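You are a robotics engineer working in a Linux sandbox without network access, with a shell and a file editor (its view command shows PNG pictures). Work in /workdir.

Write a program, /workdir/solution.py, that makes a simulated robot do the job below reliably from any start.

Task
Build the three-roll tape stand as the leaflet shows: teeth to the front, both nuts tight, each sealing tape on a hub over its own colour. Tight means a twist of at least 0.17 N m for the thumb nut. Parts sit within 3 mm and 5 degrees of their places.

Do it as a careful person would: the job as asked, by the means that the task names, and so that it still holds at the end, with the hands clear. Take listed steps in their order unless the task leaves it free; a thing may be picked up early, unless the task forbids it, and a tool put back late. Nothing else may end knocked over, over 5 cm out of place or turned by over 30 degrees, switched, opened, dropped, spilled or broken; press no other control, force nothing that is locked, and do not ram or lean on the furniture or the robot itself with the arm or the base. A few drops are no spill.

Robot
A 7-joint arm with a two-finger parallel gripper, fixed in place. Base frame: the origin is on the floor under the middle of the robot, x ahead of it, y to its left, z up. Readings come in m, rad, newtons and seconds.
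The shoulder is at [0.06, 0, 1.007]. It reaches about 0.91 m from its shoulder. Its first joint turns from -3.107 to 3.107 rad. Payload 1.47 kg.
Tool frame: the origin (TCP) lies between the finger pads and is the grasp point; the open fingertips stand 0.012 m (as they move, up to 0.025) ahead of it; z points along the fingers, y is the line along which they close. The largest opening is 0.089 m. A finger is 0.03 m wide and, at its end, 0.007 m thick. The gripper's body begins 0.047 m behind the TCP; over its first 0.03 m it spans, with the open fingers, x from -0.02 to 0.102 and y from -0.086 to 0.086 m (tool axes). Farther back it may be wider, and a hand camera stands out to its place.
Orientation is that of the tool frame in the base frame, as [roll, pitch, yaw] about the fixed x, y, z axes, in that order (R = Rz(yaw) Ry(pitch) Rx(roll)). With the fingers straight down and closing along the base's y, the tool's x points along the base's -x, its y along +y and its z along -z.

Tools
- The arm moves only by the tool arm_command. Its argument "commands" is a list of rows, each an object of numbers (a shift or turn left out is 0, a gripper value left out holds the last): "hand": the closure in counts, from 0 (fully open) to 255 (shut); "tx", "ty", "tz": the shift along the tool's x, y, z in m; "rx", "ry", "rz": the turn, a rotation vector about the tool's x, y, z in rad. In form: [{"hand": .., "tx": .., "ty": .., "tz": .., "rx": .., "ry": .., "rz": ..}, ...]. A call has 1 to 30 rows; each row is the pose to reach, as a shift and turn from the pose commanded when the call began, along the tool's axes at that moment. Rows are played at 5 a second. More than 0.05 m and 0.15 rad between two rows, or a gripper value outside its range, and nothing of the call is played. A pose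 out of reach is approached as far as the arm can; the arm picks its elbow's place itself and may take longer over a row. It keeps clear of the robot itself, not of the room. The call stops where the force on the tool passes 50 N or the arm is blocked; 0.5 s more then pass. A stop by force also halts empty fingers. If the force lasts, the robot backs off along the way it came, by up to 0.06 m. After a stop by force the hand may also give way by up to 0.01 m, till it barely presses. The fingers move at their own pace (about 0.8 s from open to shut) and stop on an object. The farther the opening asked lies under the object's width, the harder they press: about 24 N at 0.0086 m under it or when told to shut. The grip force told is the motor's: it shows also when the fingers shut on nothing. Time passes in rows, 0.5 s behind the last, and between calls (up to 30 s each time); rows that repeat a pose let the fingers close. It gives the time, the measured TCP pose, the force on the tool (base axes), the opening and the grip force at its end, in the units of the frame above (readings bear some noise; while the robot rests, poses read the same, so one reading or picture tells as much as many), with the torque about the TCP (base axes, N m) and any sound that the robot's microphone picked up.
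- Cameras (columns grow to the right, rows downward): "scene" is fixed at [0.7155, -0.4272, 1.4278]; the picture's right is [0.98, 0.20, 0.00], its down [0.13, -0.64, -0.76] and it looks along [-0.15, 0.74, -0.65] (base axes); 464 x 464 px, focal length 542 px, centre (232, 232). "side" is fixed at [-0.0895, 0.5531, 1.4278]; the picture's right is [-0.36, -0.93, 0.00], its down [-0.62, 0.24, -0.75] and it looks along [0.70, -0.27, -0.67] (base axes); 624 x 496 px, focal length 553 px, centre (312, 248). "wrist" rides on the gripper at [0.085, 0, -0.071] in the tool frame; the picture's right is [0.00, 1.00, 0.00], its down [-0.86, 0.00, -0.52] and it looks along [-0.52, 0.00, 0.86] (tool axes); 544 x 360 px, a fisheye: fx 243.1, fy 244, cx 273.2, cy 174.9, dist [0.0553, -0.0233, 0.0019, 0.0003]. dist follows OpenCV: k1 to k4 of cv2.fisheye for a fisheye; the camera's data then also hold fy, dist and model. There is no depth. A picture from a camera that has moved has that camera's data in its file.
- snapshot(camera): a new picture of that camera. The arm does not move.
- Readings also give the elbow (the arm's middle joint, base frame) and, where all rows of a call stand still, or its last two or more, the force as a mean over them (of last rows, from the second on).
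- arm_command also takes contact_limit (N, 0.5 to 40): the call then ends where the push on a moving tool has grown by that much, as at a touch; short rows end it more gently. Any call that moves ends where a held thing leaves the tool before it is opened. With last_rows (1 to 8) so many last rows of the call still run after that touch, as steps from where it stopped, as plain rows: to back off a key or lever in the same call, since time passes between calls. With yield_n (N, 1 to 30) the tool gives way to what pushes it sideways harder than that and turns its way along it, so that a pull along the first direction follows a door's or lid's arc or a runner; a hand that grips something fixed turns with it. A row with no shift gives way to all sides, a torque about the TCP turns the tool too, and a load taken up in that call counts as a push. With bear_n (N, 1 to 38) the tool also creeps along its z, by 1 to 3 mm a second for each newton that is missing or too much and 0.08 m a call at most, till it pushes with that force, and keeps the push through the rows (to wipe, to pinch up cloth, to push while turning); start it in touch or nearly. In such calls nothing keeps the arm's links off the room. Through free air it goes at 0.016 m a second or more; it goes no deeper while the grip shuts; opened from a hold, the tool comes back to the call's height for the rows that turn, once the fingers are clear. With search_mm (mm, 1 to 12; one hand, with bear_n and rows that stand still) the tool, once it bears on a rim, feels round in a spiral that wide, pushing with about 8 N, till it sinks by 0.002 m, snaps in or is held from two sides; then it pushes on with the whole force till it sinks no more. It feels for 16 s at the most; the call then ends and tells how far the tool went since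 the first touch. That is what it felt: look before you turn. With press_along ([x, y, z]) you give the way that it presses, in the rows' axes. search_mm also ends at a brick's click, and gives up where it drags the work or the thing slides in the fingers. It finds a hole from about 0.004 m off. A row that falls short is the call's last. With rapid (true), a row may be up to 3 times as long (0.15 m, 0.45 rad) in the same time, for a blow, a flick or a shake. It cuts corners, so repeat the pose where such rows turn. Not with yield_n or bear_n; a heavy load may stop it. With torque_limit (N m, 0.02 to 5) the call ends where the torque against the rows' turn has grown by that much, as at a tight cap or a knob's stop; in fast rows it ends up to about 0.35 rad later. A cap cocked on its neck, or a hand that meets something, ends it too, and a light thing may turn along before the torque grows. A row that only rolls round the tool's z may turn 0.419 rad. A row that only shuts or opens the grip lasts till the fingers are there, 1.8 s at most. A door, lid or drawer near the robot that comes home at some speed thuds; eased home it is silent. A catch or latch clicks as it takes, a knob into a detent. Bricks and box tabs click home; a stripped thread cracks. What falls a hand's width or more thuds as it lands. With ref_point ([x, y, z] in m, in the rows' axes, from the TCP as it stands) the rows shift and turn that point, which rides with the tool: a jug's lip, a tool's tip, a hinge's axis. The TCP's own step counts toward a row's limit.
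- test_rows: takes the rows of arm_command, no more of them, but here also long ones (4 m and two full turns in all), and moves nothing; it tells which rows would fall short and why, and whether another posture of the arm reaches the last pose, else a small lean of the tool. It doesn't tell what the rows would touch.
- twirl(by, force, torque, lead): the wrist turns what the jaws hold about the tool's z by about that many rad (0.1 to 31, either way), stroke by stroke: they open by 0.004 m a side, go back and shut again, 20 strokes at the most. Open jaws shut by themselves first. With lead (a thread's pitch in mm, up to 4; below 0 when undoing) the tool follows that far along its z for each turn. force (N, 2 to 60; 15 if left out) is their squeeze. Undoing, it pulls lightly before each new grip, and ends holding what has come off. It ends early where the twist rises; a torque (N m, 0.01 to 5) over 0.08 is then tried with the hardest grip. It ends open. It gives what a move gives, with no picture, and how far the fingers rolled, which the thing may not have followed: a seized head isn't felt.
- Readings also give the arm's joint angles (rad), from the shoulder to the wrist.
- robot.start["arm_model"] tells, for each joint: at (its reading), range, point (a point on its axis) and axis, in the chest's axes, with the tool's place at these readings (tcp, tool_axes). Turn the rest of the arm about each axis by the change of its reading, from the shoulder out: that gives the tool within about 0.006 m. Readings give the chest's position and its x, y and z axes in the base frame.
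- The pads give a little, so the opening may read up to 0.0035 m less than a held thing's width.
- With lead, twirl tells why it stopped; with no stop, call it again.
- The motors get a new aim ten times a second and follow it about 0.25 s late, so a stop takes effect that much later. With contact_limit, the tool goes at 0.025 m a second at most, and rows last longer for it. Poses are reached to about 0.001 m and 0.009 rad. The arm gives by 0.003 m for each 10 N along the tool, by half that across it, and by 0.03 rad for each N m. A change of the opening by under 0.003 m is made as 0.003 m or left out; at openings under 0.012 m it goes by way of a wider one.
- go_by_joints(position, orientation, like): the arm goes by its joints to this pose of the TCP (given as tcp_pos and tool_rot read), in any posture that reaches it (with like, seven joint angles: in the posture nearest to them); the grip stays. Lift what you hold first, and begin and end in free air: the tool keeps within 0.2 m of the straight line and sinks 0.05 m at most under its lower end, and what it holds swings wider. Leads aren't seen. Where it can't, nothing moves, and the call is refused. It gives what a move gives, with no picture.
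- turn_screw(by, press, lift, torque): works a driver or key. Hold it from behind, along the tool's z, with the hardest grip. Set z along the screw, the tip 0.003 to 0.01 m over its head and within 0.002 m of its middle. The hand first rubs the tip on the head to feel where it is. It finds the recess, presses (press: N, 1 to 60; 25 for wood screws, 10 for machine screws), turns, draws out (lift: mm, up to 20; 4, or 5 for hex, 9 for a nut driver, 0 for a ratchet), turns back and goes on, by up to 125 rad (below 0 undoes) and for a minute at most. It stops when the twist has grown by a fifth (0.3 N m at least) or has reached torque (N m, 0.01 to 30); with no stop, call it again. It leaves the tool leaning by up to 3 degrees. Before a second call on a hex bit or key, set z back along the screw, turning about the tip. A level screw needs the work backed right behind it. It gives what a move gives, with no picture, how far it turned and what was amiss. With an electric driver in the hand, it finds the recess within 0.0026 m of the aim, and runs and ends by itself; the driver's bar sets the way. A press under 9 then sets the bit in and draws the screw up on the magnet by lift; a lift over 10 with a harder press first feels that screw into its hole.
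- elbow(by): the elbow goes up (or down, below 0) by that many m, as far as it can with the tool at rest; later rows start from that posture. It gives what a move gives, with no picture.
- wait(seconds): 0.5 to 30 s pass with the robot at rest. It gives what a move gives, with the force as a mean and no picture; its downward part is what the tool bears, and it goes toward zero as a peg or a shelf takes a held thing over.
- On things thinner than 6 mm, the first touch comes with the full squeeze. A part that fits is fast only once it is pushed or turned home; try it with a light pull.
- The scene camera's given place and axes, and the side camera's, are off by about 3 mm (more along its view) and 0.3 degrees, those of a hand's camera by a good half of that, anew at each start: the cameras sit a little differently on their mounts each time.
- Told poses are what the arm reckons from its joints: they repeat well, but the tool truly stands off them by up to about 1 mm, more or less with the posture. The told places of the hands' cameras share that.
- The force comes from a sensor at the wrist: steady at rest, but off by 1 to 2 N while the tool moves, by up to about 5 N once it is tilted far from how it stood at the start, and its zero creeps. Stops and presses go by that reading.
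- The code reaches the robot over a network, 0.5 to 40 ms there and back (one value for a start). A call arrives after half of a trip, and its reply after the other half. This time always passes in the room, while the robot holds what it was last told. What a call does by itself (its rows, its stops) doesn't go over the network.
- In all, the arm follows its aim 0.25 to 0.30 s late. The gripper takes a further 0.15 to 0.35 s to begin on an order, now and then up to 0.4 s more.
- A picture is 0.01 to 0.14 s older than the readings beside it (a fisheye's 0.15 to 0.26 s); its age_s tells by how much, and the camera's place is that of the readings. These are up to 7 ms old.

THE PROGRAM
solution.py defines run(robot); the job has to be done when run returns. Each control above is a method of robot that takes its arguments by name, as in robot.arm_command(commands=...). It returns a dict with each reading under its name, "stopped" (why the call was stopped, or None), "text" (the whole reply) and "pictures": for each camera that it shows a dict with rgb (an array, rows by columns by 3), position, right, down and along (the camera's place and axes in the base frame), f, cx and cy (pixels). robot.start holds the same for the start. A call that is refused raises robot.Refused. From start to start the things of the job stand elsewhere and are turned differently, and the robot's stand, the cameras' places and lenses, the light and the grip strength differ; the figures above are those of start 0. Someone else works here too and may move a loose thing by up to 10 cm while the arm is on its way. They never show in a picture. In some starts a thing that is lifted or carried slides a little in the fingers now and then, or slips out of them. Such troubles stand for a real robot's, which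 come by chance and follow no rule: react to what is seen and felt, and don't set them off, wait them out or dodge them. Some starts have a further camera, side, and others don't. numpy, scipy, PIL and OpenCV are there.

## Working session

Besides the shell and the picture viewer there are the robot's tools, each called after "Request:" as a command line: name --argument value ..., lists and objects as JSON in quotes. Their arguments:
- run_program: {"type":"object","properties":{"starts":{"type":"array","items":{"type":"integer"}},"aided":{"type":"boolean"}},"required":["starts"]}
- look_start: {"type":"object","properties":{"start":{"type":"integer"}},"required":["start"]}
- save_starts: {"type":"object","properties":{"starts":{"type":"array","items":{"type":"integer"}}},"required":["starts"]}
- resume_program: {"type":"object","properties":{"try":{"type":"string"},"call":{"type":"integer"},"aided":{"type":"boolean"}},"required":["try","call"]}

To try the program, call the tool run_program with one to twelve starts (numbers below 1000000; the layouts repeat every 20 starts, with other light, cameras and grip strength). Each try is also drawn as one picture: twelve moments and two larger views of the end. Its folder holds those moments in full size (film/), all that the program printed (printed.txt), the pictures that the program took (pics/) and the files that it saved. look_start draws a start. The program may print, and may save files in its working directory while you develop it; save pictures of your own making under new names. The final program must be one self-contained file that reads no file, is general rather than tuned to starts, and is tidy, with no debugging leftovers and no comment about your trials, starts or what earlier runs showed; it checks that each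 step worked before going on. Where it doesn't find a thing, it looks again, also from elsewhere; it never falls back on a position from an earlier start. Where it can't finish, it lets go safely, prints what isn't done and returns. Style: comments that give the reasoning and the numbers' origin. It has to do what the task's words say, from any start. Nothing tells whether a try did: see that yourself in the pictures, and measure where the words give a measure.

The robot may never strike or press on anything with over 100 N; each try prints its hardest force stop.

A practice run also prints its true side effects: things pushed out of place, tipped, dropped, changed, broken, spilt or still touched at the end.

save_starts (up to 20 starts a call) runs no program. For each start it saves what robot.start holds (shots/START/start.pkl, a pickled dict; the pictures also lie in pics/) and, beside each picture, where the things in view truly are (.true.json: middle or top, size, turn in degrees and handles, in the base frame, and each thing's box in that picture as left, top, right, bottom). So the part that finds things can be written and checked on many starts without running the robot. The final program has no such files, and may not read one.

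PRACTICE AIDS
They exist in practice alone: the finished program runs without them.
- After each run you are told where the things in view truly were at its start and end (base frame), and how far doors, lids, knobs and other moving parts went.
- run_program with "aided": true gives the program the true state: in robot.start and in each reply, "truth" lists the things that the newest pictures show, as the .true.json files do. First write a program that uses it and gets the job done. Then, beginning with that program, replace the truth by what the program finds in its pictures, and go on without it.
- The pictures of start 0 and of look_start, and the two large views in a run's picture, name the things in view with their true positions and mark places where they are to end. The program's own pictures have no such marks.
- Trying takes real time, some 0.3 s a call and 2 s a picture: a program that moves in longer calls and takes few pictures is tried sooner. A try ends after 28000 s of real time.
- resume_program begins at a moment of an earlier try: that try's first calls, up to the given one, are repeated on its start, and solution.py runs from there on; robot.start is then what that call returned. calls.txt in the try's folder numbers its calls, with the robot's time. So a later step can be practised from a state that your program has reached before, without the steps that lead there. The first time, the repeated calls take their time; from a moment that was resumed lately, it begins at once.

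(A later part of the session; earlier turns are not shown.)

View /workdir/v/scenes_a.png

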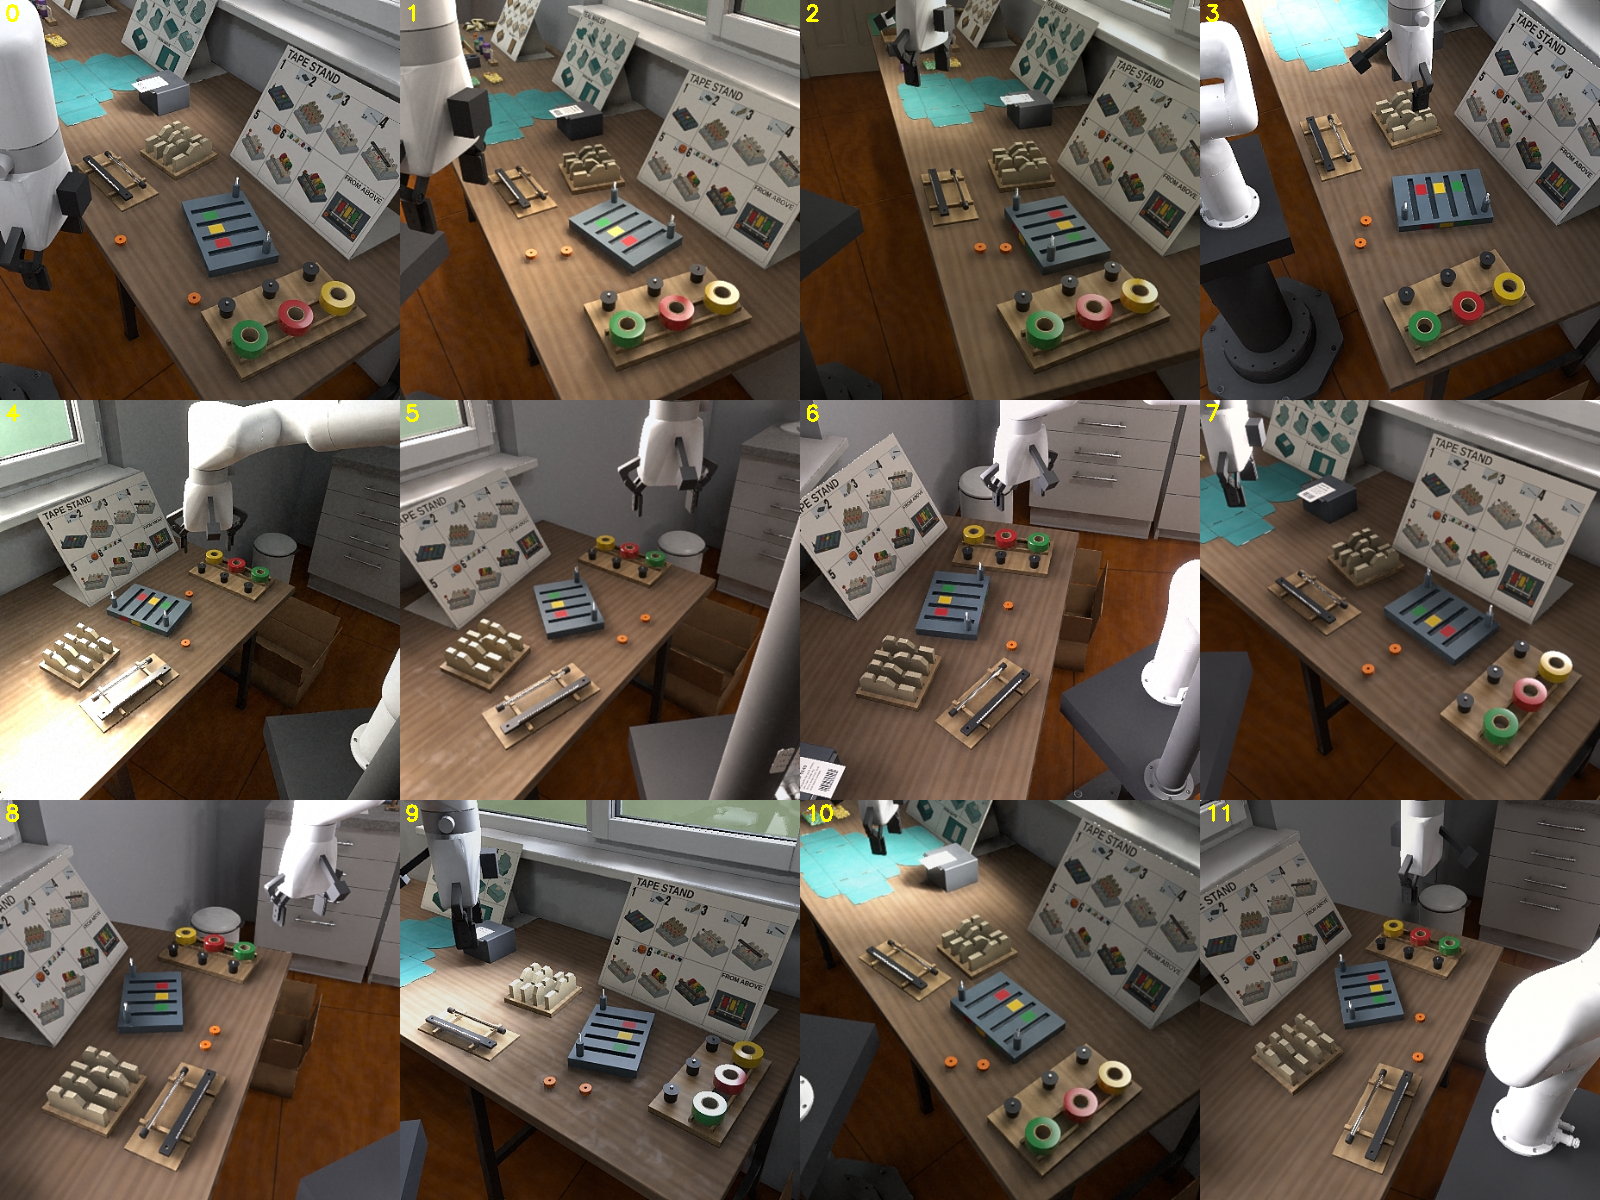

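View /workdir/v/scenes_b.png

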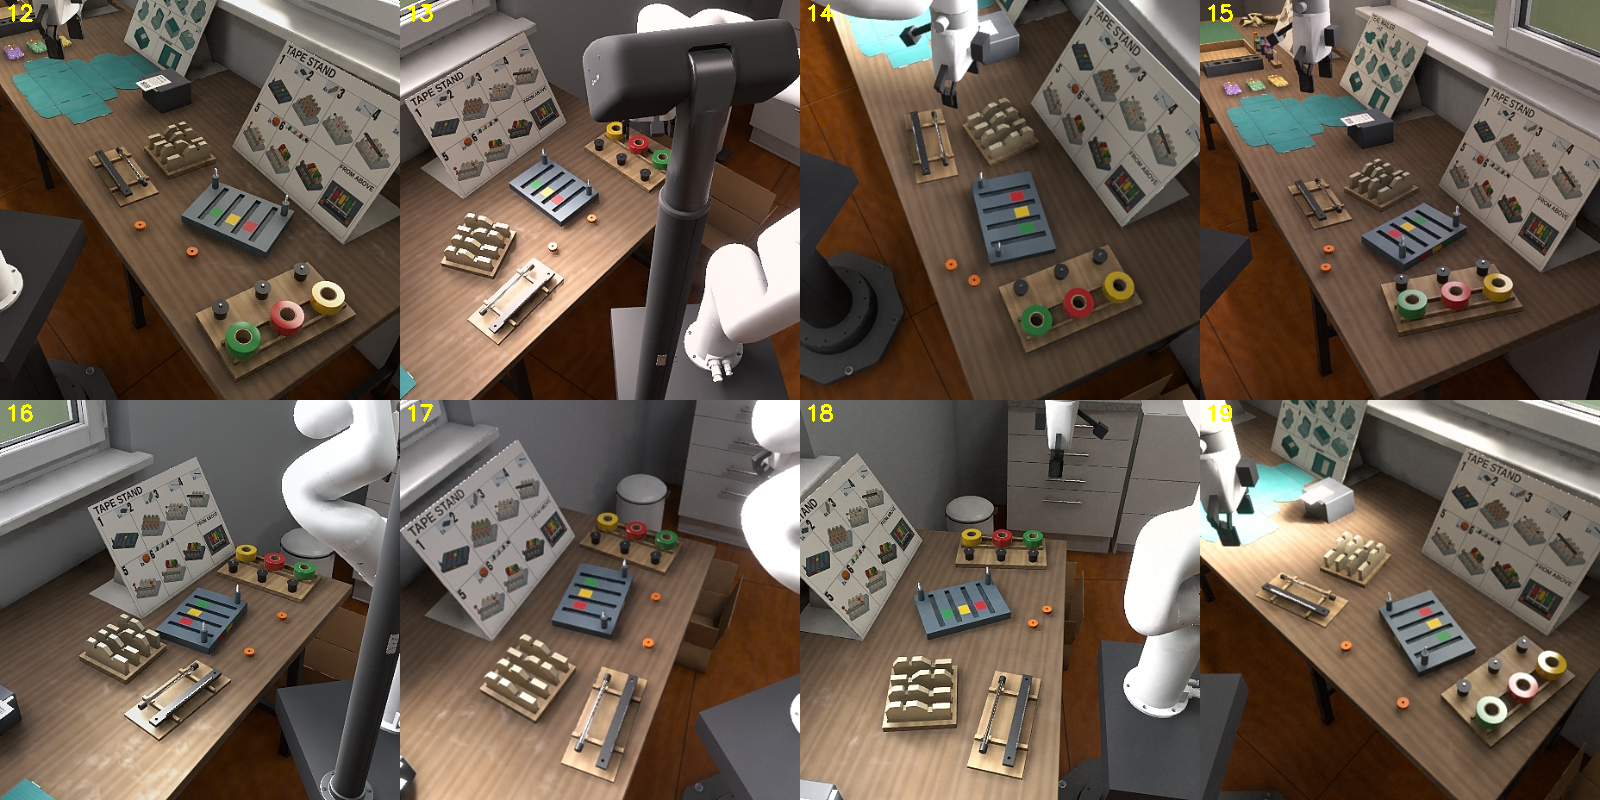

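View /workdir/v/a.png

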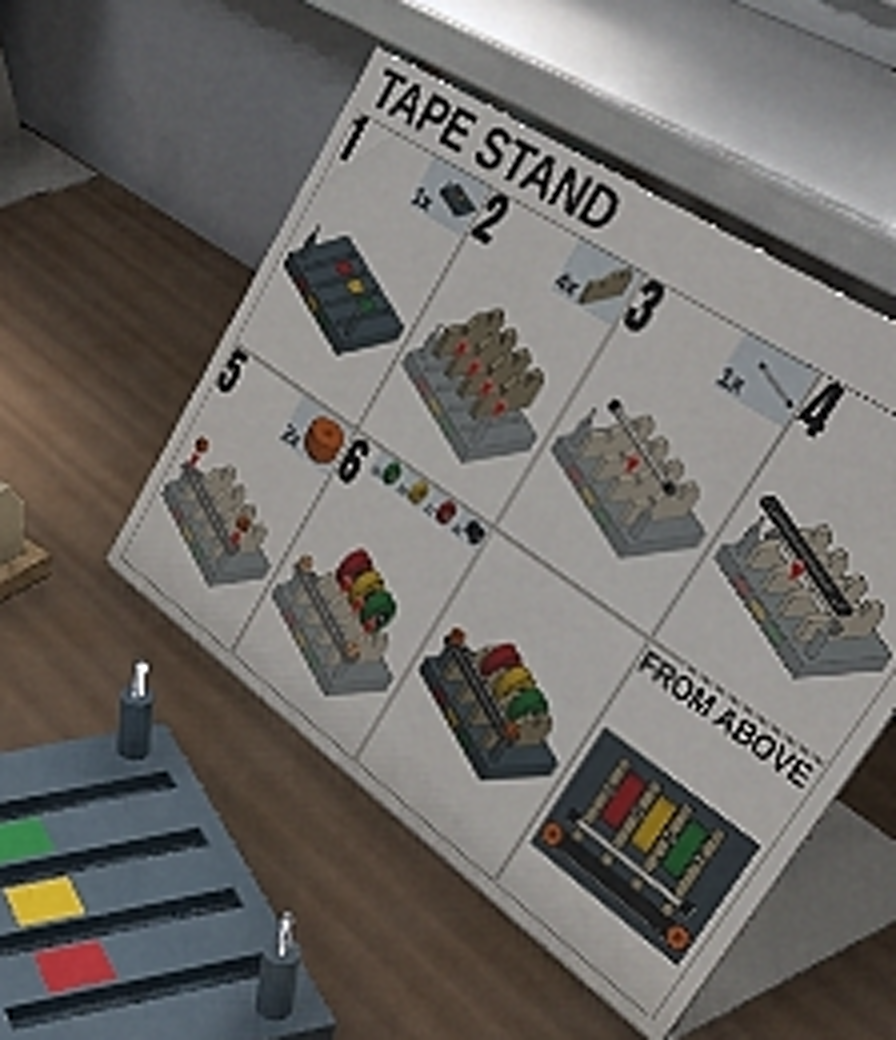

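View /workdir/v/b.png

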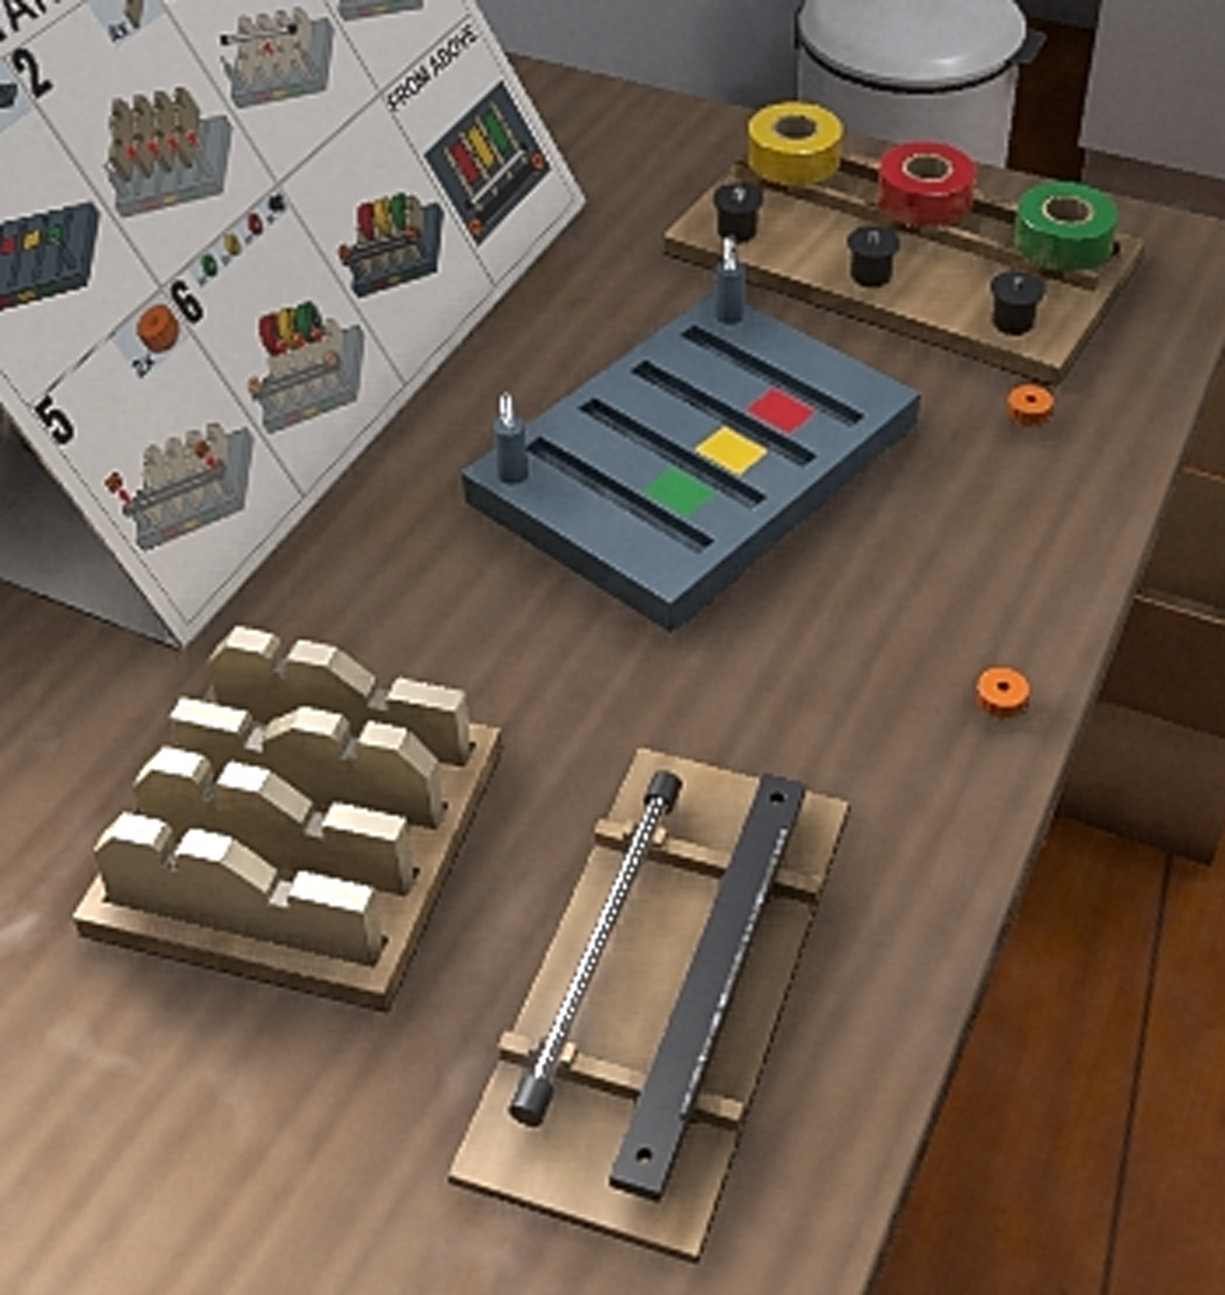

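```bash
cd /workdir; python3 -c "
import json,glob,numpy as np
for s in range(20):
    T={}
    for f in glob.glob(f'shots/{s}/pics/*.true.json'):
        for t in json.load(open(f))['things']:
            T[(t['name'],tuple(t['centre']))]=t
    print('---',s)
    line={}
    for (n,c),t in sorted(T.items()):
        line.setdefault(n,[]).append('(%.2f,%.2f r%.2f y%d%s)'%(c[0],c[1],np.hypot(c[0]-.06,c[1]),t['yaw'],(' t%d'%t['tilt'] if t['tilt'] else '')))
    print('; '.join(n+' '+''.join(v) for n,v in line.items()))
"; cat shots/0/pics/000_wrist.true.json | head -c 600
```

```text
--- 0
cheek plate (0.42,0.56 r0.66 y-36)(0.45,0.53 r0.66 y-36)(0.48,0.51 r0.66 y144)(0.51,0.49 r0.66 y-36); guide rod (0.35,0.42 r0.51 y-39 t9); roll holder (0.76,0.08 r0.70 y-51); roll hub (0.66,0.06 r0.60 y-51)(0.73,0.12 r0.68 y-51)(0.80,0.18 r0.76 y-51); sealing tape (0.71,0.00 r0.65 y-51)(0.78,0.06 r0.72 y-51)(0.85,0.12 r0.80 y-51); tape stand base (0.63,0.27 r0.63 y118); tear bar (0.32,0.38 r0.46 y-39); thumb nut (0.42,0.20 r0.41 y-133)(0.60,0.08 r0.55 y-1)
--- 1
cheek plate (0.34,0.60 r0.67 y-53)(0.37,0.57 r0.65 y-53)(0.39,0.54 r0.64 y127)(0.41,0.52 r0.62 y-53); guide rod (0.25,0.45 r0.49 y-41 t9); roll hub (0.57,0.12 r0.52 y-48)(0.64,0.18 r0.60 y-48)(0.70,0.24 r0.69 y-48); sealing tape (0.62,0.06 r0.56 y-48)(0.69,0.12 r0.64 y-48)(0.75,0.18 r0.72 y-48); tape stand base (0.53,0.34 r0.58 y149); tear bar (0.22,0.42 r0.45 y-41); thumb nut (0.37,0.21 r0.38 y-76)(0.44,0.24 r0.45 y179)
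--- 2
bar holder (0.30,0.36 r0.44 y-47); cheek plate (0.37,0.58 r0.66 y-49)(0.39,0.55 r0.64 y-49)(0.42,0.52 r0.63 y131)(0.44,0.50 r0.63 y-49); guide rod (0.32,0.38 r0.46 y-47 t9); roll hub (0.61,0.12 r0.57 y-38)(0.67,0.19 r0.64 y-38)(0.72,0.26 r0.71 y-38); sealing tape (0.67,0.07 r0.62 y-38)(0.73,0.15 r0.68 y-38)(0.78,0.22 r0.75 y-38); tape stand base (0.58,0.34 r0.62 y-42); tear bar (0.28,0.35 r0.41 y-47); thumb nut (0.47,0.23 r0.47 y-58)(0.51,0.25 r0.52 y52)
--- 3
cheek holder (0.53,0.12 r0.49 y-89); cheek plate (0.53,0.17 r0.50 y-89)(0.53,0.13 r0.49 y-89)(0.53,0.10 r0.48 y91)(0.53,0.06 r0.48 y-89); guide rod (0.35,0.11 r0.31 y-91 t9); roll hub (0.34,-0.36 r0.45 y-86)(0.42,-0.35 r0.51 y-86)(0.52,-0.35 r0.57 y-86); sealing tape (0.34,-0.43 r0.52 y-86)(0.43,-0.43 r0.57 y-86)(0.52,-0.42 r0.63 y-86); tape stand base (0.50,-0.16 r0.47 y-15); tear bar (0.30,0.11 r0.27 y-91); thumb nut (0.30,-0.20 r0.31 y-124)(0.33,-0.15 r0.31 y-135)
--- 4
bar holder (0.27,0.52 r0.56 y-50); cheek plate (0.34,0.68 r0.73 y-37)(0.36,0.66 r0.73 y-37)(0.39,0.64 r0.72 y143)(0.42,0.62 r0.71 y-37); guide rod (0.29,0.53 r0.58 y-50 t9); roll hub (0.61,0.17 r0.57 y-42)(0.67,0.23 r0.65 y-42)(0.73,0.30 r0.73 y-42); sealing tape (0.66,0.12 r0.61 y-42)(0.72,0.18 r0.69 y-42)(0.78,0.25 r0.76 y-42); tape stand base (0.55,0.47 r0.68 y-123); tear bar (0.26,0.50 r0.54 y-50); thumb nut (0.40,0.38 r0.51 y77)(0.62,0.35 r0.66 y-32)
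--- 5
cheek plate (0.35,0.53 r0.60 y-35)(0.38,0.51 r0.60 y-35)(0.41,0.49 r0.60 y145)(0.44,0.47 r0.60 y-35); guide rod (0.28,0.39 r0.45 y-59 t9); roll hub (0.66,0.07 r0.61 y-43)(0.72,0.14 r0.68 y-43)(0.78,0.21 r0.75 y-43); sealing tape (0.71,0.02 r0.66 y-43)(0.78,0.09 r0.72 y-43)(0.84,0.15 r0.79 y-43); tape stand base (0.55,0.30 r0.58 y8); tear bar (0.23,0.36 r0.40 y-59); thumb nut (0.41,0.18 r0.39 y135)(0.48,0.11 r0.43 y93)
--- 6
cheek plate (0.35,0.52 r0.60 y-48)(0.38,0.50 r0.59 y-48)(0.40,0.47 r0.58 y132)(0.43,0.44 r0.58 y-48); guide rod (0.26,0.36 r0.41 y-73 t9); roll holder (0.63,0.06 r0.57 y-44); roll hub (0.53,0.03 r0.47 y-44)(0.59,0.09 r0.54 y-44)(0.66,0.16 r0.62 y-44); sealing tape (0.58,-0.02 r0.53 y-44)(0.65,0.04 r0.59 y-44)(0.71,0.11 r0.66 y-44); tape stand base (0.52,0.28 r0.54 y-41); tear bar (0.21,0.34 r0.38 y-73); thumb nut (0.33,0.23 r0.36 y-29)(0.45,0.17 r0.42 y9)
--- 7
bar holder (0.28,0.38 r0.44 y-46); cheek plate (0.36,0.56 r0.63 y-56)(0.38,0.53 r0.62 y-56)(0.40,0.50 r0.60 y124)(0.42,0.47 r0.59 y-56); guide rod (0.30,0.40 r0.46 y-46 t9); roll hub (0.58,0.07 r0.53 y-45)(0.65,0.13 r0.60 y-45)(0.71,0.20 r0.68 y-45); sealing tape (0.64,0.02 r0.58 y-45)(0.70,0.08 r0.64 y-45)(0.76,0.14 r0.72 y-45); tape stand base (0.56,0.30 r0.59 y132); tear bar (0.26,0.36 r0.42 y-46); thumb nut (0.41,0.17 r0.39 y-14)(0.46,0.22 r0.46 y-163)
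--- 8
cheek plate (0.44,0.50 r0.63 y-49)(0.46,0.48 r0.62 y-49)(0.49,0.45 r0.62 y131)(0.51,0.42 r0.62 y-49); guide rod (0.40,0.35 r0.49 y-50 t9); roll holder (0.81,0.05 r0.75 y-52); roll hub (0.71,0.03 r0.65 y-52)(0.78,0.09 r0.73 y-52)(0.85,0.14 r0.81 y-52); sealing tape (0.76,-0.03 r0.70 y-52)(0.83,0.03 r0.77 y-52)(0.90,0.09 r0.84 y-52); tape stand base (0.69,0.27 r0.69 y157); tear bar (0.36,0.32 r0.44 y-50); thumb nut (0.50,0.22 r0.49 y-22)(0.53,0.18 r0.51 y141)
--- 9
bar holder (0.22,0.48 r0.50 y-39); cheek plate (0.35,0.64 r0.71 y-38)(0.38,0.62 r0.70 y-38)(0.41,0.60 r0.69 y142)(0.44,0.57 r0.69 y-38); guide rod (0.24,0.50 r0.53 y-39 t9); roll hub (0.61,0.20 r0.58 y-45)(0.68,0.26 r0.67 y-45)(0.74,0.32 r0.75 y-45); sealing tape (0.66,0.14 r0.62 y-45)(0.73,0.21 r0.70 y-45)(0.79,0.27 r0.78 y-45); tape stand base (0.54,0.39 r0.62 y-114); tear bar (0.20,0.46 r0.48 y-39); thumb nut (0.39,0.28 r0.44 y119)(0.46,0.25 r0.47 y-39)
--- 10
bar holder (0.16,0.40 r0.42 y-32); cheek plate (0.28,0.53 r0.57 y-41)(0.31,0.51 r0.56 y-41)(0.33,0.48 r0.55 y139)(0.36,0.46 r0.55 y-41); guide rod (0.18,0.43 r0.44 y-32 t9); roll hub (0.48,0.06 r0.42 y-39)(0.54,0.12 r0.49 y-39)(0.59,0.20 r0.57 y-39); sealing tape (0.54,0.01 r0.48 y-39)(0.59,0.08 r0.54 y-39)(0.65,0.15 r0.61 y-39); tape stand base (0.43,0.29 r0.47 y-39); tear bar (0.15,0.39 r0.40 y-32); thumb nut (0.34,0.15 r0.32 y78)(0.41,0.15 r0.38 y149)
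--- 11
cheek plate (0.54,-0.01 r0.48 y-104)(0.55,0.03 r0.49 y76)(0.56,0.06 r0.50 y-104)(0.57,0.10 r0.52 y-104); guide rod (0.35,0.09 r0.30 y-86 t9); roll holder (0.47,-0.41 r0.58 y-93); roll hub (0.38,-0.36 r0.49 y-93)(0.47,-0.37 r0.55 y-93)(0.56,-0.37 r0.63 y-93); sealing tape (0.38,-0.44 r0.54 y-93)(0.47,-0.44 r0.60 y-93)(0.56,-0.45 r0.67 y-93); tape stand base (0.51,-0.19 r0.49 y128); tear bar (0.30,0.09 r0.26 y-86); thumb nut (0.31,-0.06 r0.26 y130)(0.35,-0.17 r0.34 y-21)
--- 12
bar holder (0.19,0.40 r0.42 y-49); cheek plate (0.28,0.55 r0.59 y-49)(0.30,0.52 r0.57 y-49)(0.33,0.49 r0.56 y131)(0.35,0.46 r0.55 y-49); guide rod (0.21,0.42 r0.44 y-49 t9); roll hub (0.50,0.03 r0.44 y-50)(0.57,0.09 r0.52 y-50)(0.64,0.14 r0.60 y-50); sealing tape (0.55,-0.03 r0.49 y-50)(0.62,0.03 r0.56 y-50)(0.69,0.09 r0.63 y-50); tape stand base (0.50,0.29 r0.53 y159); tear bar (0.17,0.38 r0.40 y-49); thumb nut (0.29,0.23 r0.32 y117)(0.42,0.17 r0.40 y76)
--- 13
cheek plate (0.31,0.55 r0.60 y-20)(0.34,0.54 r0.61 y-20)(0.37,0.53 r0.61 y160)(0.41,0.52 r0.62 y-20); guide rod (0.23,0.45 r0.48 y-42 t9); roll holder (0.67,0.12 r0.62 y-48); roll hub (0.57,0.09 r0.52 y-48)(0.64,0.15 r0.60 y-48)(0.70,0.21 r0.68 y-48); sealing tape (0.62,0.04 r0.56 y-48)(0.69,0.10 r0.63 y-48)(0.75,0.16 r0.71 y-48); tape stand base (0.54,0.35 r0.59 y44); tear bar (0.19,0.42 r0.44 y-42); thumb nut (0.35,0.35 r0.45 y171)(0.44,0.25 r0.45 y105)
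--- 14
cheek holder (0.46,0.45 r0.60 y-38); cheek plate (0.41,0.48 r0.60 y-38)(0.44,0.46 r0.60 y-38)(0.47,0.43 r0.60 y142)(0.50,0.41 r0.60 y-38); guide rod (0.32,0.37 r0.46 y-54 t9); roll hub (0.65,0.07 r0.59 y-46)(0.71,0.14 r0.67 y-46)(0.78,0.20 r0.74 y-46); sealing tape (0.70,0.02 r0.64 y-46)(0.76,0.08 r0.71 y-46)(0.83,0.15 r0.78 y-46); tape stand base (0.57,0.23 r0.56 y-55); tear bar (0.28,0.34 r0.41 y-54); thumb nut (0.49,0.08 r0.44 y58)(0.55,0.06 r0.49 y-45)
--- 15
bar holder (0.25,0.41 r0.46 y-46); cheek plate (0.34,0.54 r0.61 y-26)(0.37,0.53 r0.61 y-26)(0.40,0.51 r0.62 y154)(0.43,0.50 r0.62 y-26); guide rod (0.27,0.43 r0.48 y-46 t9); roll hub (0.56,0.15 r0.52 y-57)(0.63,0.20 r0.61 y-57)(0.71,0.25 r0.69 y-57); sealing tape (0.60,0.09 r0.55 y-57)(0.67,0.14 r0.63 y-57)(0.75,0.19 r0.71 y-57); tape stand base (0.53,0.34 r0.58 y61); tear bar (0.23,0.40 r0.43 y-46); thumb nut (0.36,0.23 r0.38 y-144)(0.38,0.17 r0.36 y-101)
--- 16
cheek plate (0.30,0.56 r0.61 y-45)(0.33,0.54 r0.60 y-45)(0.36,0.51 r0.59 y135)(0.38,0.49 r0.58 y-45); guide rod (0.20,0.44 r0.46 y-51 t9); roll holder (0.61,0.11 r0.56 y-43); roll hub (0.51,0.07 r0.46 y-43)(0.57,0.14 r0.53 y-43)(0.63,0.20 r0.61 y-43); sealing tape (0.56,0.02 r0.51 y-43)(0.63,0.09 r0.57 y-43)(0.69,0.15 r0.65 y-43); tape stand base (0.43,0.33 r0.49 y-39); tear bar (0.17,0.41 r0.42 y-51); thumb nut (0.29,0.24 r0.34 y-136)(0.41,0.13 r0.37 y34)
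--- 17
cheek plate (0.33,0.55 r0.61 y-52)(0.35,0.52 r0.59 y-52)(0.37,0.49 r0.58 y128)(0.40,0.46 r0.57 y-52); guide rod (0.24,0.41 r0.44 y-42 t9); roll holder (0.69,0.12 r0.64 y-50); roll hub (0.59,0.10 r0.54 y-50)(0.66,0.15 r0.62 y-50)(0.72,0.21 r0.70 y-50); sealing tape (0.64,0.04 r0.58 y-50)(0.70,0.10 r0.65 y-50)(0.77,0.16 r0.73 y-50); tape stand base (0.52,0.29 r0.55 y-39); tear bar (0.21,0.37 r0.40 y-42); thumb nut (0.35,0.23 r0.37 y-159)(0.47,0.15 r0.44 y-26)
--- 18
cheek plate (0.52,0.13 r0.48 y-79)(0.53,0.09 r0.47 y-79)(0.53,0.06 r0.48 y101)(0.54,0.02 r0.48 y-79); guide rod (0.38,0.10 r0.33 y-95 t9); roll holder (0.44,-0.45 r0.59 y-85); roll hub (0.34,-0.41 r0.50 y-85)(0.43,-0.40 r0.55 y-85)(0.52,-0.40 r0.61 y-85); sealing tape (0.35,-0.49 r0.57 y-85)(0.44,-0.48 r0.61 y-85)(0.53,-0.47 r0.66 y-85); tape stand base (0.50,-0.20 r0.48 y29); tear bar (0.33,0.10 r0.29 y-95); thumb nut (0.29,-0.22 r0.32 y-66)(0.32,-0.16 r0.31 y-59)
--- 19
bar holder (0.25,0.45 r0.49 y-30); cheek plate (0.34,0.61 r0.67 y-29)(0.37,0.59 r0.67 y-29)(0.40,0.58 r0.67 y151)(0.43,0.56 r0.67 y-29); guide rod (0.27,0.47 r0.52 y-30 t9); roll hub (0.63,0.17 r0.59 y-53)(0.70,0.22 r0.68 y-53)(0.77,0.28 r0.77 y-53); sealing tape (0.68,0.11 r0.62 y-53)(0.75,0.16 r0.71 y-53)(0.82,0.22 r0.79 y-53); tape stand base (0.56,0.34 r0.60 y-64); tear bar (0.24,0.43 r0.47 y-30); thumb nut (0.38,0.29 r0.43 y-21)(0.51,0.14 r0.47 y4)
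{"time_s": 0.0, "things": [{"name": "tape stand base", "centre": [0.628, 0.269, 0.769], "size": [0.208, 0.144, 0.079], "yaw": 118.0, "tilt": 0, "foot_top_z": [0.73, 0.809], "box": [388, 143, 497, 261]}, {"name": "cheek plate", "centre": [0.418, 0.555, 0.764], "size": [0.012, 0.12, 0.056], "yaw": -36.0, "tilt": 0, "foot_top_z": [0.736, 0.792], "box": [545, 96, 557, 129]}, {"name": "cheek plate", "centre": [0.447, 0.534, 0.764], "size": [0.012, 0.12, 0.056], "yaw": -36.0, "tilt": 0, "foot_top_z": [0.736, 0.792], "box": [538, 107, 559, 151]}, {"name": "cheek plate", "centre": [0.476, 0.513, 0.764
```

Request:
look_start --start 3

```text
t: 0.0
tcp_pos: [0.4554, -0.0868, 1.0131]
tool_rot: [-3.14, 0.002, -3.142]
ft_force: [0.0, 0.0, 0.0]
wrist_torque: [0.0, 0.0, 0.0]
width: 0.0889
grasp_force: 0.0
joint angles: [-1.709, -0.831, 1.103, 2.108, 0.721, 1.508, 2.307]
elbow: [0.134, 0.1921, 1.222]
chest position: [-0.0, -0.0001, 1.007]
chest axes: [[1.0, -0.0004, 0.0], [0.0004, 1.0, 0.0], [0.0, 0.0, 1.0]]
pictures: runs/002_start3/pics/000_scene.png, runs/002_start3/pics/000_wrist.png, runs/002_start3/pics/000_side.png
```

View /workdir/runs/002_start3/pics/000_scene.png

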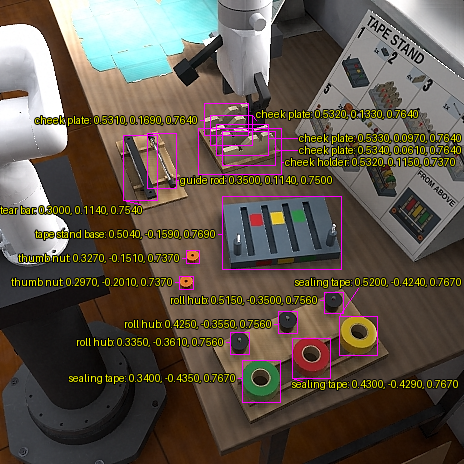

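View /workdir/runs/002_start3/pics/000_wrist.png

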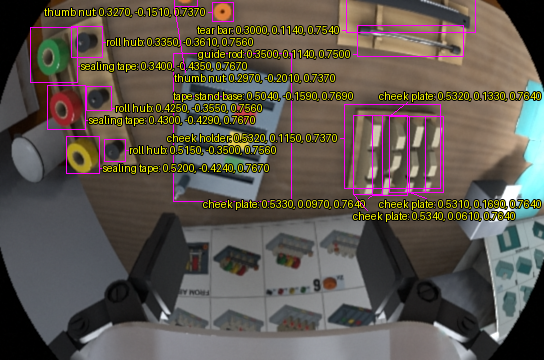

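```bash
cd /workdir; mkdir -p dev; cat > dev/mv.py <<'EOF'
import numpy as np, pickle
from scipy.spatial.transform import Rotation as Rot
def Rz(a): return Rot.from_euler('z',a).as_matrix()
def down(yaw,tilt=0.0):
    """tool x (camera side) along yaw; tilt turns about tool y"""
    R=np.array([[np.cos(yaw),np.sin(yaw),0],[np.sin(yaw),-np.cos(yaw),0],[0,0,-1.]])
    return R@Rot.from_euler('y',tilt).as_matrix()
class Arm:
    def __init__(s,robot):
        s.r=robot; s.up(robot.start); s.n=0
    def up(s,d):
        s.d=d; s.p=np.array(d['tcp_pos']); s.R=Rot.from_euler('xyz',d['tool_rot']).as_matrix(); return d
    def rows(s,p,R,step=0.04,astep=0.14,hand=None):
        dp=s.R.T@(np.array(p)-s.p); rv=Rot.from_matrix(s.R.T@R).as_rotvec()
        n=max(1,int(np.ceil(max(np.linalg.norm(dp)/step,np.linalg.norm(rv)/astep))))
        out=[]
        for i in range(1,n+1):
            a=dp*i/n;b=rv*i/n
            row=dict(tx=a[0],ty=a[1],tz=a[2],rx=b[0],ry=b[1],rz=b[2]); row={k:float(v) for k,v in row.items()}
            if hand is not None: row['hand']=hand
            out.append(row)
        return out
    def go(s,p,R=None,step=0.04,hand=None,**kw):
        if R is None:R=s.R
        while True:
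            rows=s.rows(p,R,step,hand=hand)
            d=s.up(s.r.arm_command(commands=rows[:30],**kw))
            if len(rows)<=30 or d['stopped']:break
        print('go',np.round(p,4),'->',s.p,'ang err %.3f'%Rot.from_matrix(s.R.T@R).magnitude(),d['stopped'],d['ft_force'],d['t'],d['joint angles'])
        return d
    def hand(s,c):
        d=s.up(s.r.arm_command(commands=[{'hand':c}]));print('hand',c,d['width'],d['grasp_force'],d['t'],d['ft_force']);return d
    def snap(s,name,cam='wrist'):
        d=s.r.snapshot(camera=cam); pickle.dump(d,open(f'{name}.pkl','wb')); return d
CAM=np.array([0.085,0,-0.071]); ALONG=np.array([-0.52,0,0.855])
def look_pose(target,dist,yaw,tilt):
    R=down(yaw,tilt); return np.array(target)-R@(CAM+ALONG*dist),R
EOF
cat > solution.py <<'EOF'
import sys,os
sys.path.insert(0,'/workdir/dev')
from mv import *
def run(robot):
    print(os.getcwd()); print(robot.start.keys()); print(robot.start['truth'])
    a=Arm(robot)
    d=a.go([0.5,-0.1,1.0],down(np.pi)); print(d['text'],d.keys(),d['pictures'].keys())
    d=a.snap('s0'); print(d.keys(),d['text'])
    for c in (50,100,150,200,220,230,240,255,0): a.hand(c); a.snap(f'hand{c}')
    for i,(y,z) in enumerate([(-0.1,0.95),(-0.2,0.95),(-0.0,0.95)]):
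        a.go([0.62,y,z],down(np.pi,-0.35)); a.snap(f'leaf{i}')
    a.go([0.5,-0.1,1.0],down(np.pi))
EOF
```

```text
(no output)
```

```bash
cd /workdir; cat > dev/cam.py <<'EOF'
import numpy as np, cv2
class Cam:
    def __init__(s,p):
        s.img=p['rgb']; s.o=np.array(p['position'],float)
        R=np.array([p['right'],p['down'],p['along']],float); u,_,v=np.linalg.svd(R); s.R=u@v
        s.fx=p['f']; s.fy=p.get('fy',p['f']); s.cx=p['cx']; s.cy=p['cy']; s.k=np.array(p['dist']) if p.get('model')=='fisheye' else None
    def proj(s,P):
        c=(np.asarray(P,float)-s.o)@s.R.T
        if s.k is None:
            x=c[...,0]/c[...,2];y=c[...,1]/c[...,2]
        else:
            r=np.hypot(c[...,0],c[...,1])+1e-12; t=np.arctan2(r,c[...,2]); t2=t*t
            td=t*(1+t2*(s.k[0]+t2*(s.k[1]+t2*(s.k[2]+t2*s.k[3])))); x=c[...,0]*td/r;y=c[...,1]*td/r
        return np.stack([s.cx+s.fx*x,s.cy+s.fy*y],-1)
    def ray(s,uv):
        uv=np.asarray(uv,float); x=(uv[...,0]-s.cx)/s.fx;y=(uv[...,1]-s.cy)/s.fy
        if s.k is None: d=np.stack([x,y,np.ones_like(x)],-1)
        else:
            td=np.hypot(x,y)+1e-12;t=td.copy()
            for _ in range(10):
                t2=t*t;t=td/(1+t2*(s.k[0]+t2*(s.k[1]+t2*(s.k[2]+t2*s.k[3]))))
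            d=np.stack([x/td*np.sin(t),y/td*np.sin(t),np.cos(t)],-1)
        d=d@s.R; return d/np.linalg.norm(d,axis=-1,keepdims=True)
    def hit(s,uv,z):
        d=s.ray(uv); return s.o+d*((z-s.o[2])/d[...,2])[...,None]
    def plane(s,o,ex,ey,w,h,res):
        xs=(np.arange(int(w/res))+.5)*res-w/2; ys=h/2-(np.arange(int(h/res))+.5)*res
        P=np.asarray(o)+xs[None,:,None]*np.asarray(ex)+ys[:,None,None]*np.asarray(ey)
        uv=s.proj(P).astype(np.float32)
        return cv2.remap(s.img,uv[...,0],uv[...,1],cv2.INTER_CUBIC)
EOF
python3 -c "
import sys;sys.path.insert(0,'dev')
from cam import *
import pickle
from scipy.optimize import least_squares
# leaflet corners in start 0 from the two fixed cameras
d=pickle.load(open('shots/0/start.pkl','rb'))
a=Cam(d['pictures']['scene']);b=Cam(d['pictures']['side'])
def tri(u,v):
    r=least_squares(lambda P:np.r_[a.proj(P)-u,b.proj(P)-v],[.6,.4,.8]);return r.x.round(3),r.fun.round(1)
print(tri([334,51.5],[59,150]));print(tri([267,180],[171.5,304]));print(tri([405,300],[287,178]))
print(b.hit([171.5,304],.73),b.hit([287,178],.73))
d=pickle.load(open('shots/3/start.pkl','rb'))
a=Cam(d['pictures']['scene']);print(a.hit([292,150],.73),a.hit([405,285],.73))
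"
```

```text
(array([0.701, 0.651, 0.993]), array([-0.2,  0.4, -0.2, -0.3]))
(array([0.591, 0.55 , 0.732]), array([-0.7,  0.7, -0.5, -0.6]))
(array([0.878, 0.245, 0.733]), array([-0.9,  0.9, -1.2, -1.2]))
[0.59170764 0.54885914 0.73      ] [0.87636071 0.24325671 0.73      ]
[0.64320442 0.04541668 0.73      ] [ 0.67385031 -0.35762292  0.73      ]
```

```bash
cd /workdir; cat > solution.py <<'EOF'
import sys,os
sys.path.insert(0,'/workdir/dev')
from mv import *
def run(robot):
    print(os.getcwd()); print(robot.start.keys()); print(robot.start['truth'])
    a=Arm(robot)
    d=a.go([0.5,-0.1,1.0],down(np.pi)); print(d['text'],d.keys(),d['pictures'].keys())
    d=a.snap('s0'); print(d.keys(),d['text'])
    for c in (50,100,150,200,220,230,240,255,0): a.hand(c); a.snap(f'hand{c}')
    for i,(x,y,z) in enumerate([(0.72,-0.02,0.96),(0.72,-0.11,0.96),(0.73,-0.2,0.96),(0.73,-0.29,0.96),(0.675,-0.29,0.865),(0.67,-0.2,0.865),(0.665,-0.11,0.865),(0.66,-0.02,0.865)]):
        a.go([x,y,z],down(np.pi,-0.5)); a.snap(f'leaf{i}')
    a.go([0.5,-0.1,1.0],down(np.pi))
EOF
```

```text
(no output)
```

Request:
run_program --starts '[3]' --aided true

```text
start 3: the program ran to its end; ended at 29 s after 37 calls; force stops 0; side effects: none; picture: runs/003_start3/film.png
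truly, at the start (base frame, m): tape stand base middle [0.504, -0.159, 0.769], turned -15.0 degrees; cheek plate middle [0.531, 0.169, 0.764], turned -89.0 degrees; cheek plate middle [0.532, 0.133, 0.764], turned -89.0 degrees; cheek plate middle [0.533, 0.097, 0.764], turned 91.0 degrees; cheek plate middle [0.534, 0.061, 0.764], turned -89.0 degrees; sealing tape middle [0.43, -0.429, 0.767], turned -86.0 degrees; roll hub middle [0.335, -0.361, 0.756], turned -86.0 degrees; sealing tape middle [0.52, -0.424, 0.767], turned -86.0 degrees; roll hub middle [0.425, -0.355, 0.756], turned -86.0 degrees; sealing tape middle [0.34, -0.435, 0.767], turned -86.0 degrees; roll hub middle [0.515, -0.35, 0.756], turned -86.0 degrees; guide rod middle [0.35, 0.114, 0.75], turned -91.0 degrees; tear bar middle [0.3, 0.114, 0.754], turned -91.0 degrees; thumb nut middle [0.327, -0.151, 0.737], turned -135.0 degrees; thumb nut middle [0.297, -0.201, 0.737], turned -124.0 degrees; cheek holder middle [0.532, 0.115, 0.737], turned -89.0 degrees
truly, at the end (base frame, m): tape stand base middle [0.504, -0.159, 0.769], turned -15.0 degrees; cheek plate middle [0.531, 0.169, 0.764], turned -89.0 degrees; cheek plate middle [0.532, 0.133, 0.764], turned -89.0 degrees; cheek plate middle [0.533, 0.097, 0.764], turned 91.0 degrees; cheek plate middle [0.534, 0.061, 0.764], turned -89.0 degrees; sealing tape middle [0.43, -0.429, 0.767], turned -86.0 degrees; roll hub middle [0.335, -0.361, 0.756], turned -86.0 degrees; sealing tape middle [0.52, -0.424, 0.767], turned -86.0 degrees; roll hub middle [0.425, -0.355, 0.756], turned -86.0 degrees; sealing tape middle [0.34, -0.435, 0.767], turned -86.0 degrees; roll hub middle [0.515, -0.35, 0.756], turned -86.0 degrees; guide rod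 middle [0.35, 0.114, 0.75], turned -91.0 degrees; tear bar middle [0.3, 0.114, 0.754], turned -91.0 degrees; thumb nut middle [0.327, -0.151, 0.737], turned -135.0 degrees; thumb nut middle [0.297, -0.201, 0.737], turned -124.0 degrees; tape stand leaflet middle [0.785, -0.098, 0.863], turned -84.0 degrees
0.2, 0.0] 1.0 [-1.885, -0.756, 1.293, 1.983, 0.726, 1.452, 2.349]
t: 1.0
tcp_pos: [0.5004, -0.0998, 1.0002]
tool_rot: [-3.141, -0.002, -3.141]
ft_force: [-0.1, -0.2, 0.0]
wrist_torque: [0.01, -0.03, 0.0]
width: 0.0889
grasp_force: 0.1
joint angles: [-1.885, -0.756, 1.293, 1.983, 0.726, 1.452, 2.349]
elbow: [0.1671, 0.165, 1.2298]
joints allow a turn about the tool's z of: [0.873, -5.934]
chest position: [0.0001, -0.0001, 1.007]
chest axes: [[1.0, 0.0, -0.0001], [0.0, 1.0, 0.0], [0.0001, 0.0, 1.0]] dict_keys(['stopped', 'text', 't', 'tcp_pos', 'tool_rot', 'ft_force', 'wrist_torque', 'width', 'grasp_force', 'joint angles', 'elbow', "joints allow a turn about the tool's z of", 'chest position', 'chest axes', 'truth', 'pictures']) dict_keys([])
dict_keys(['stopped', 'text', 'taken', 'truth', 'pictures']) taken
hand 50 0.072 0.0 2.2 [-0.3, 0.3, 0.1]
hand 100 0.054 0.0 3.6 [-0.4, 0.1, 0.0]
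hand 150 0.0367 0.0 4.8 [-0.4, 0.2, 0.1]
hand 200 0.0187 0.1 6.2 [-0.3, 0.0, 0.1]
hand 220 0.0119 0.1 7.6 [-0.3, 0.1, 0.0]
hand 230 0.0086 0.1 8.9 [-0.4, 0.1, 0.0]
hand 240 0.0047 0.0 10.3 [-0.5, 0.1, 0.0]
hand 255 0.0 20.2 11.5 [-0.3, 0.2, 0.0]
hand 0 0.0889 0.1 13.3 [-0.5, 0.1, 0.1]
go [ 0.72 -0.02  0.96] -> [ 0.7195 -0.0198  0.9594] ang err 0.007 None [0.3, 0.1, -0.8] 15.2 [-2.147, -0.899, 1.747, 1.721, 1.246, 0.942, 2.419]
go [ 0.72 -0.11  0.96] -> [ 0.7208 -0.1095  0.9601] ang err 0.004 None [0.4, -0.2, -0.8] 17.2 [-2.346, -0.881, 1.789, 1.676, 1.278, 0.977, 2.264]
go [ 0.73 -0.2   0.96] -> [ 0.73   -0.2006  0.9609] ang err 0.007 None [0.2, -0.2, -0.6] 18.6 [-2.627, -0.918, 1.861, 1.506, 1.302, 1.066, 2.164]
go [ 0.73 -0.29  0.96] -> [ 0.7299 -0.2895  0.9596] ang err 0.008 None [0.3, -0.6, -0.7] 19.9 [-2.902, -0.981, 1.923, 1.307, 1.337, 1.155, 2.114]
go [ 0.675 -0.29   0.865] -> [ 0.6757 -0.2907  0.8647] ang err 0.008 None [0.5, -0.1, -0.6] 21.9 [-2.794, -0.981, 1.972, 1.635, 1.477, 1.004, 1.847]
go [ 0.67  -0.2    0.865] -> [ 0.6694 -0.2018  0.8656] ang err 0.006 None [0.5, -0.3, -0.6] 23.9 [-2.52, -0.899, 1.93, 1.836, 1.468, 0.883, 1.916]
go [ 0.665 -0.11   0.865] -> [ 0.6644 -0.1115  0.8655] ang err 0.003 None [0.5, -0.6, -0.3] 25.1 [-2.262, -0.866, 1.881, 1.96, 1.459, 0.798, 2.032]
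go [ 0.66  -0.02   0.865] -> [ 0.6605 -0.0181  0.8646] ang err 0.004 None [0.5, 0.0, -0.7] 27.1 [-2.033, -0.857, 1.866, 2.023, 1.429, 0.712, 2.199]
go [ 0.5 -0.1  1. ] -> [ 0.4996 -0.0991  0.9988] ang err 0.010 None [0.1, 0.5, -0.3] 28.9 [-1.843, -0.696, 1.293, 2.004, 0.681, 1.401, 2.379]
```

```bash
cd /workdir; ls runs/003_start3 runs/003_start3/pics | head -70; head -c 500 runs/003_start3/printed.txt; head -5 runs/003_start3/calls.txt; python3 -c "
import sys;sys.path.insert(0,'dev')
from cam import *
import pickle
ims=[]
for i in (0,1,2,3,7,6,5,4):
    c=Cam(pickle.load(open(f'runs/003_start3/leaf{i}.pkl','rb'))['pictures']['wrist'])
    ims.append(c.img[:,:,::-1])
cv2.imwrite('v/a.png',np.vstack([np.hstack(ims[:3]),np.hstack(ims[3:6])]))
"
```

```text
runs/003_start3:
calls.txt
film
film.png
hand0.pkl
hand100.pkl
hand150.pkl
hand200.pkl
hand220.pkl
hand230.pkl
hand240.pkl
hand255.pkl
hand50.pkl
leaf0.pkl
leaf1.pkl
leaf2.pkl
leaf3.pkl
leaf4.pkl
leaf5.pkl
leaf6.pkl
leaf7.pkl
pics
printed.txt
s0.pkl
solution.py

runs/003_start3/pics:
000_scene.json
000_scene.png
000_side.json
000_side.png
000_wrist.json
000_wrist.png
002_wrist.json
002_wrist.png
004_wrist.json
004_wrist.png
006_wrist.json
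006_wrist.png
008_wrist.json
008_wrist.png
011_wrist.json
011_wrist.png
013_wrist.json
013_wrist.png
015_wrist.json
015_wrist.png
017_wrist.json
017_wrist.png
020_wrist.json
020_wrist.png
022_wrist.json
022_wrist.png
024_wrist.json
024_wrist.png
027_wrist.json
027_wrist.png
029_wrist.json
029_wrist.png
031_wrist.json
031_wrist.png
033_wrist.json
033_wrist.png
036_wrist.json
036_wrist.png
038_wrist.json
038_wrist.png
040_wrist.json
040_wrist.png
/workdir/runs/003_start3
dict_keys(['stopped', 'text', 't', 'tcp_pos', 'tool_rot', 'ft_force', 'wrist_torque', 'width', 'grasp_force', 'joint angles', 'elbow', 'chest position', 'chest axes', 'truth', 'pictures', 'arm_model'])
[{'name': 'tape stand base', 'centre': [0.504, -0.159, 0.769], 'size': [0.208, 0.144, 0.079], 'yaw': -15.0, 'tilt': 0, 'foot_top_z': [0.73, 0.809]}, {'name': 'cheek plate', 'centre': [0.531, 0.169, 0.764], 'size': [0.012, 0.12, 0.056], 'yaw': -89.0, 'tilt': 0, 'foot_top_z'1 1.0 s arm_command
2 1.0 s snapshot
3 2.2 s arm_command
4 2.2 s snapshot
5 3.6 s arm_command
```

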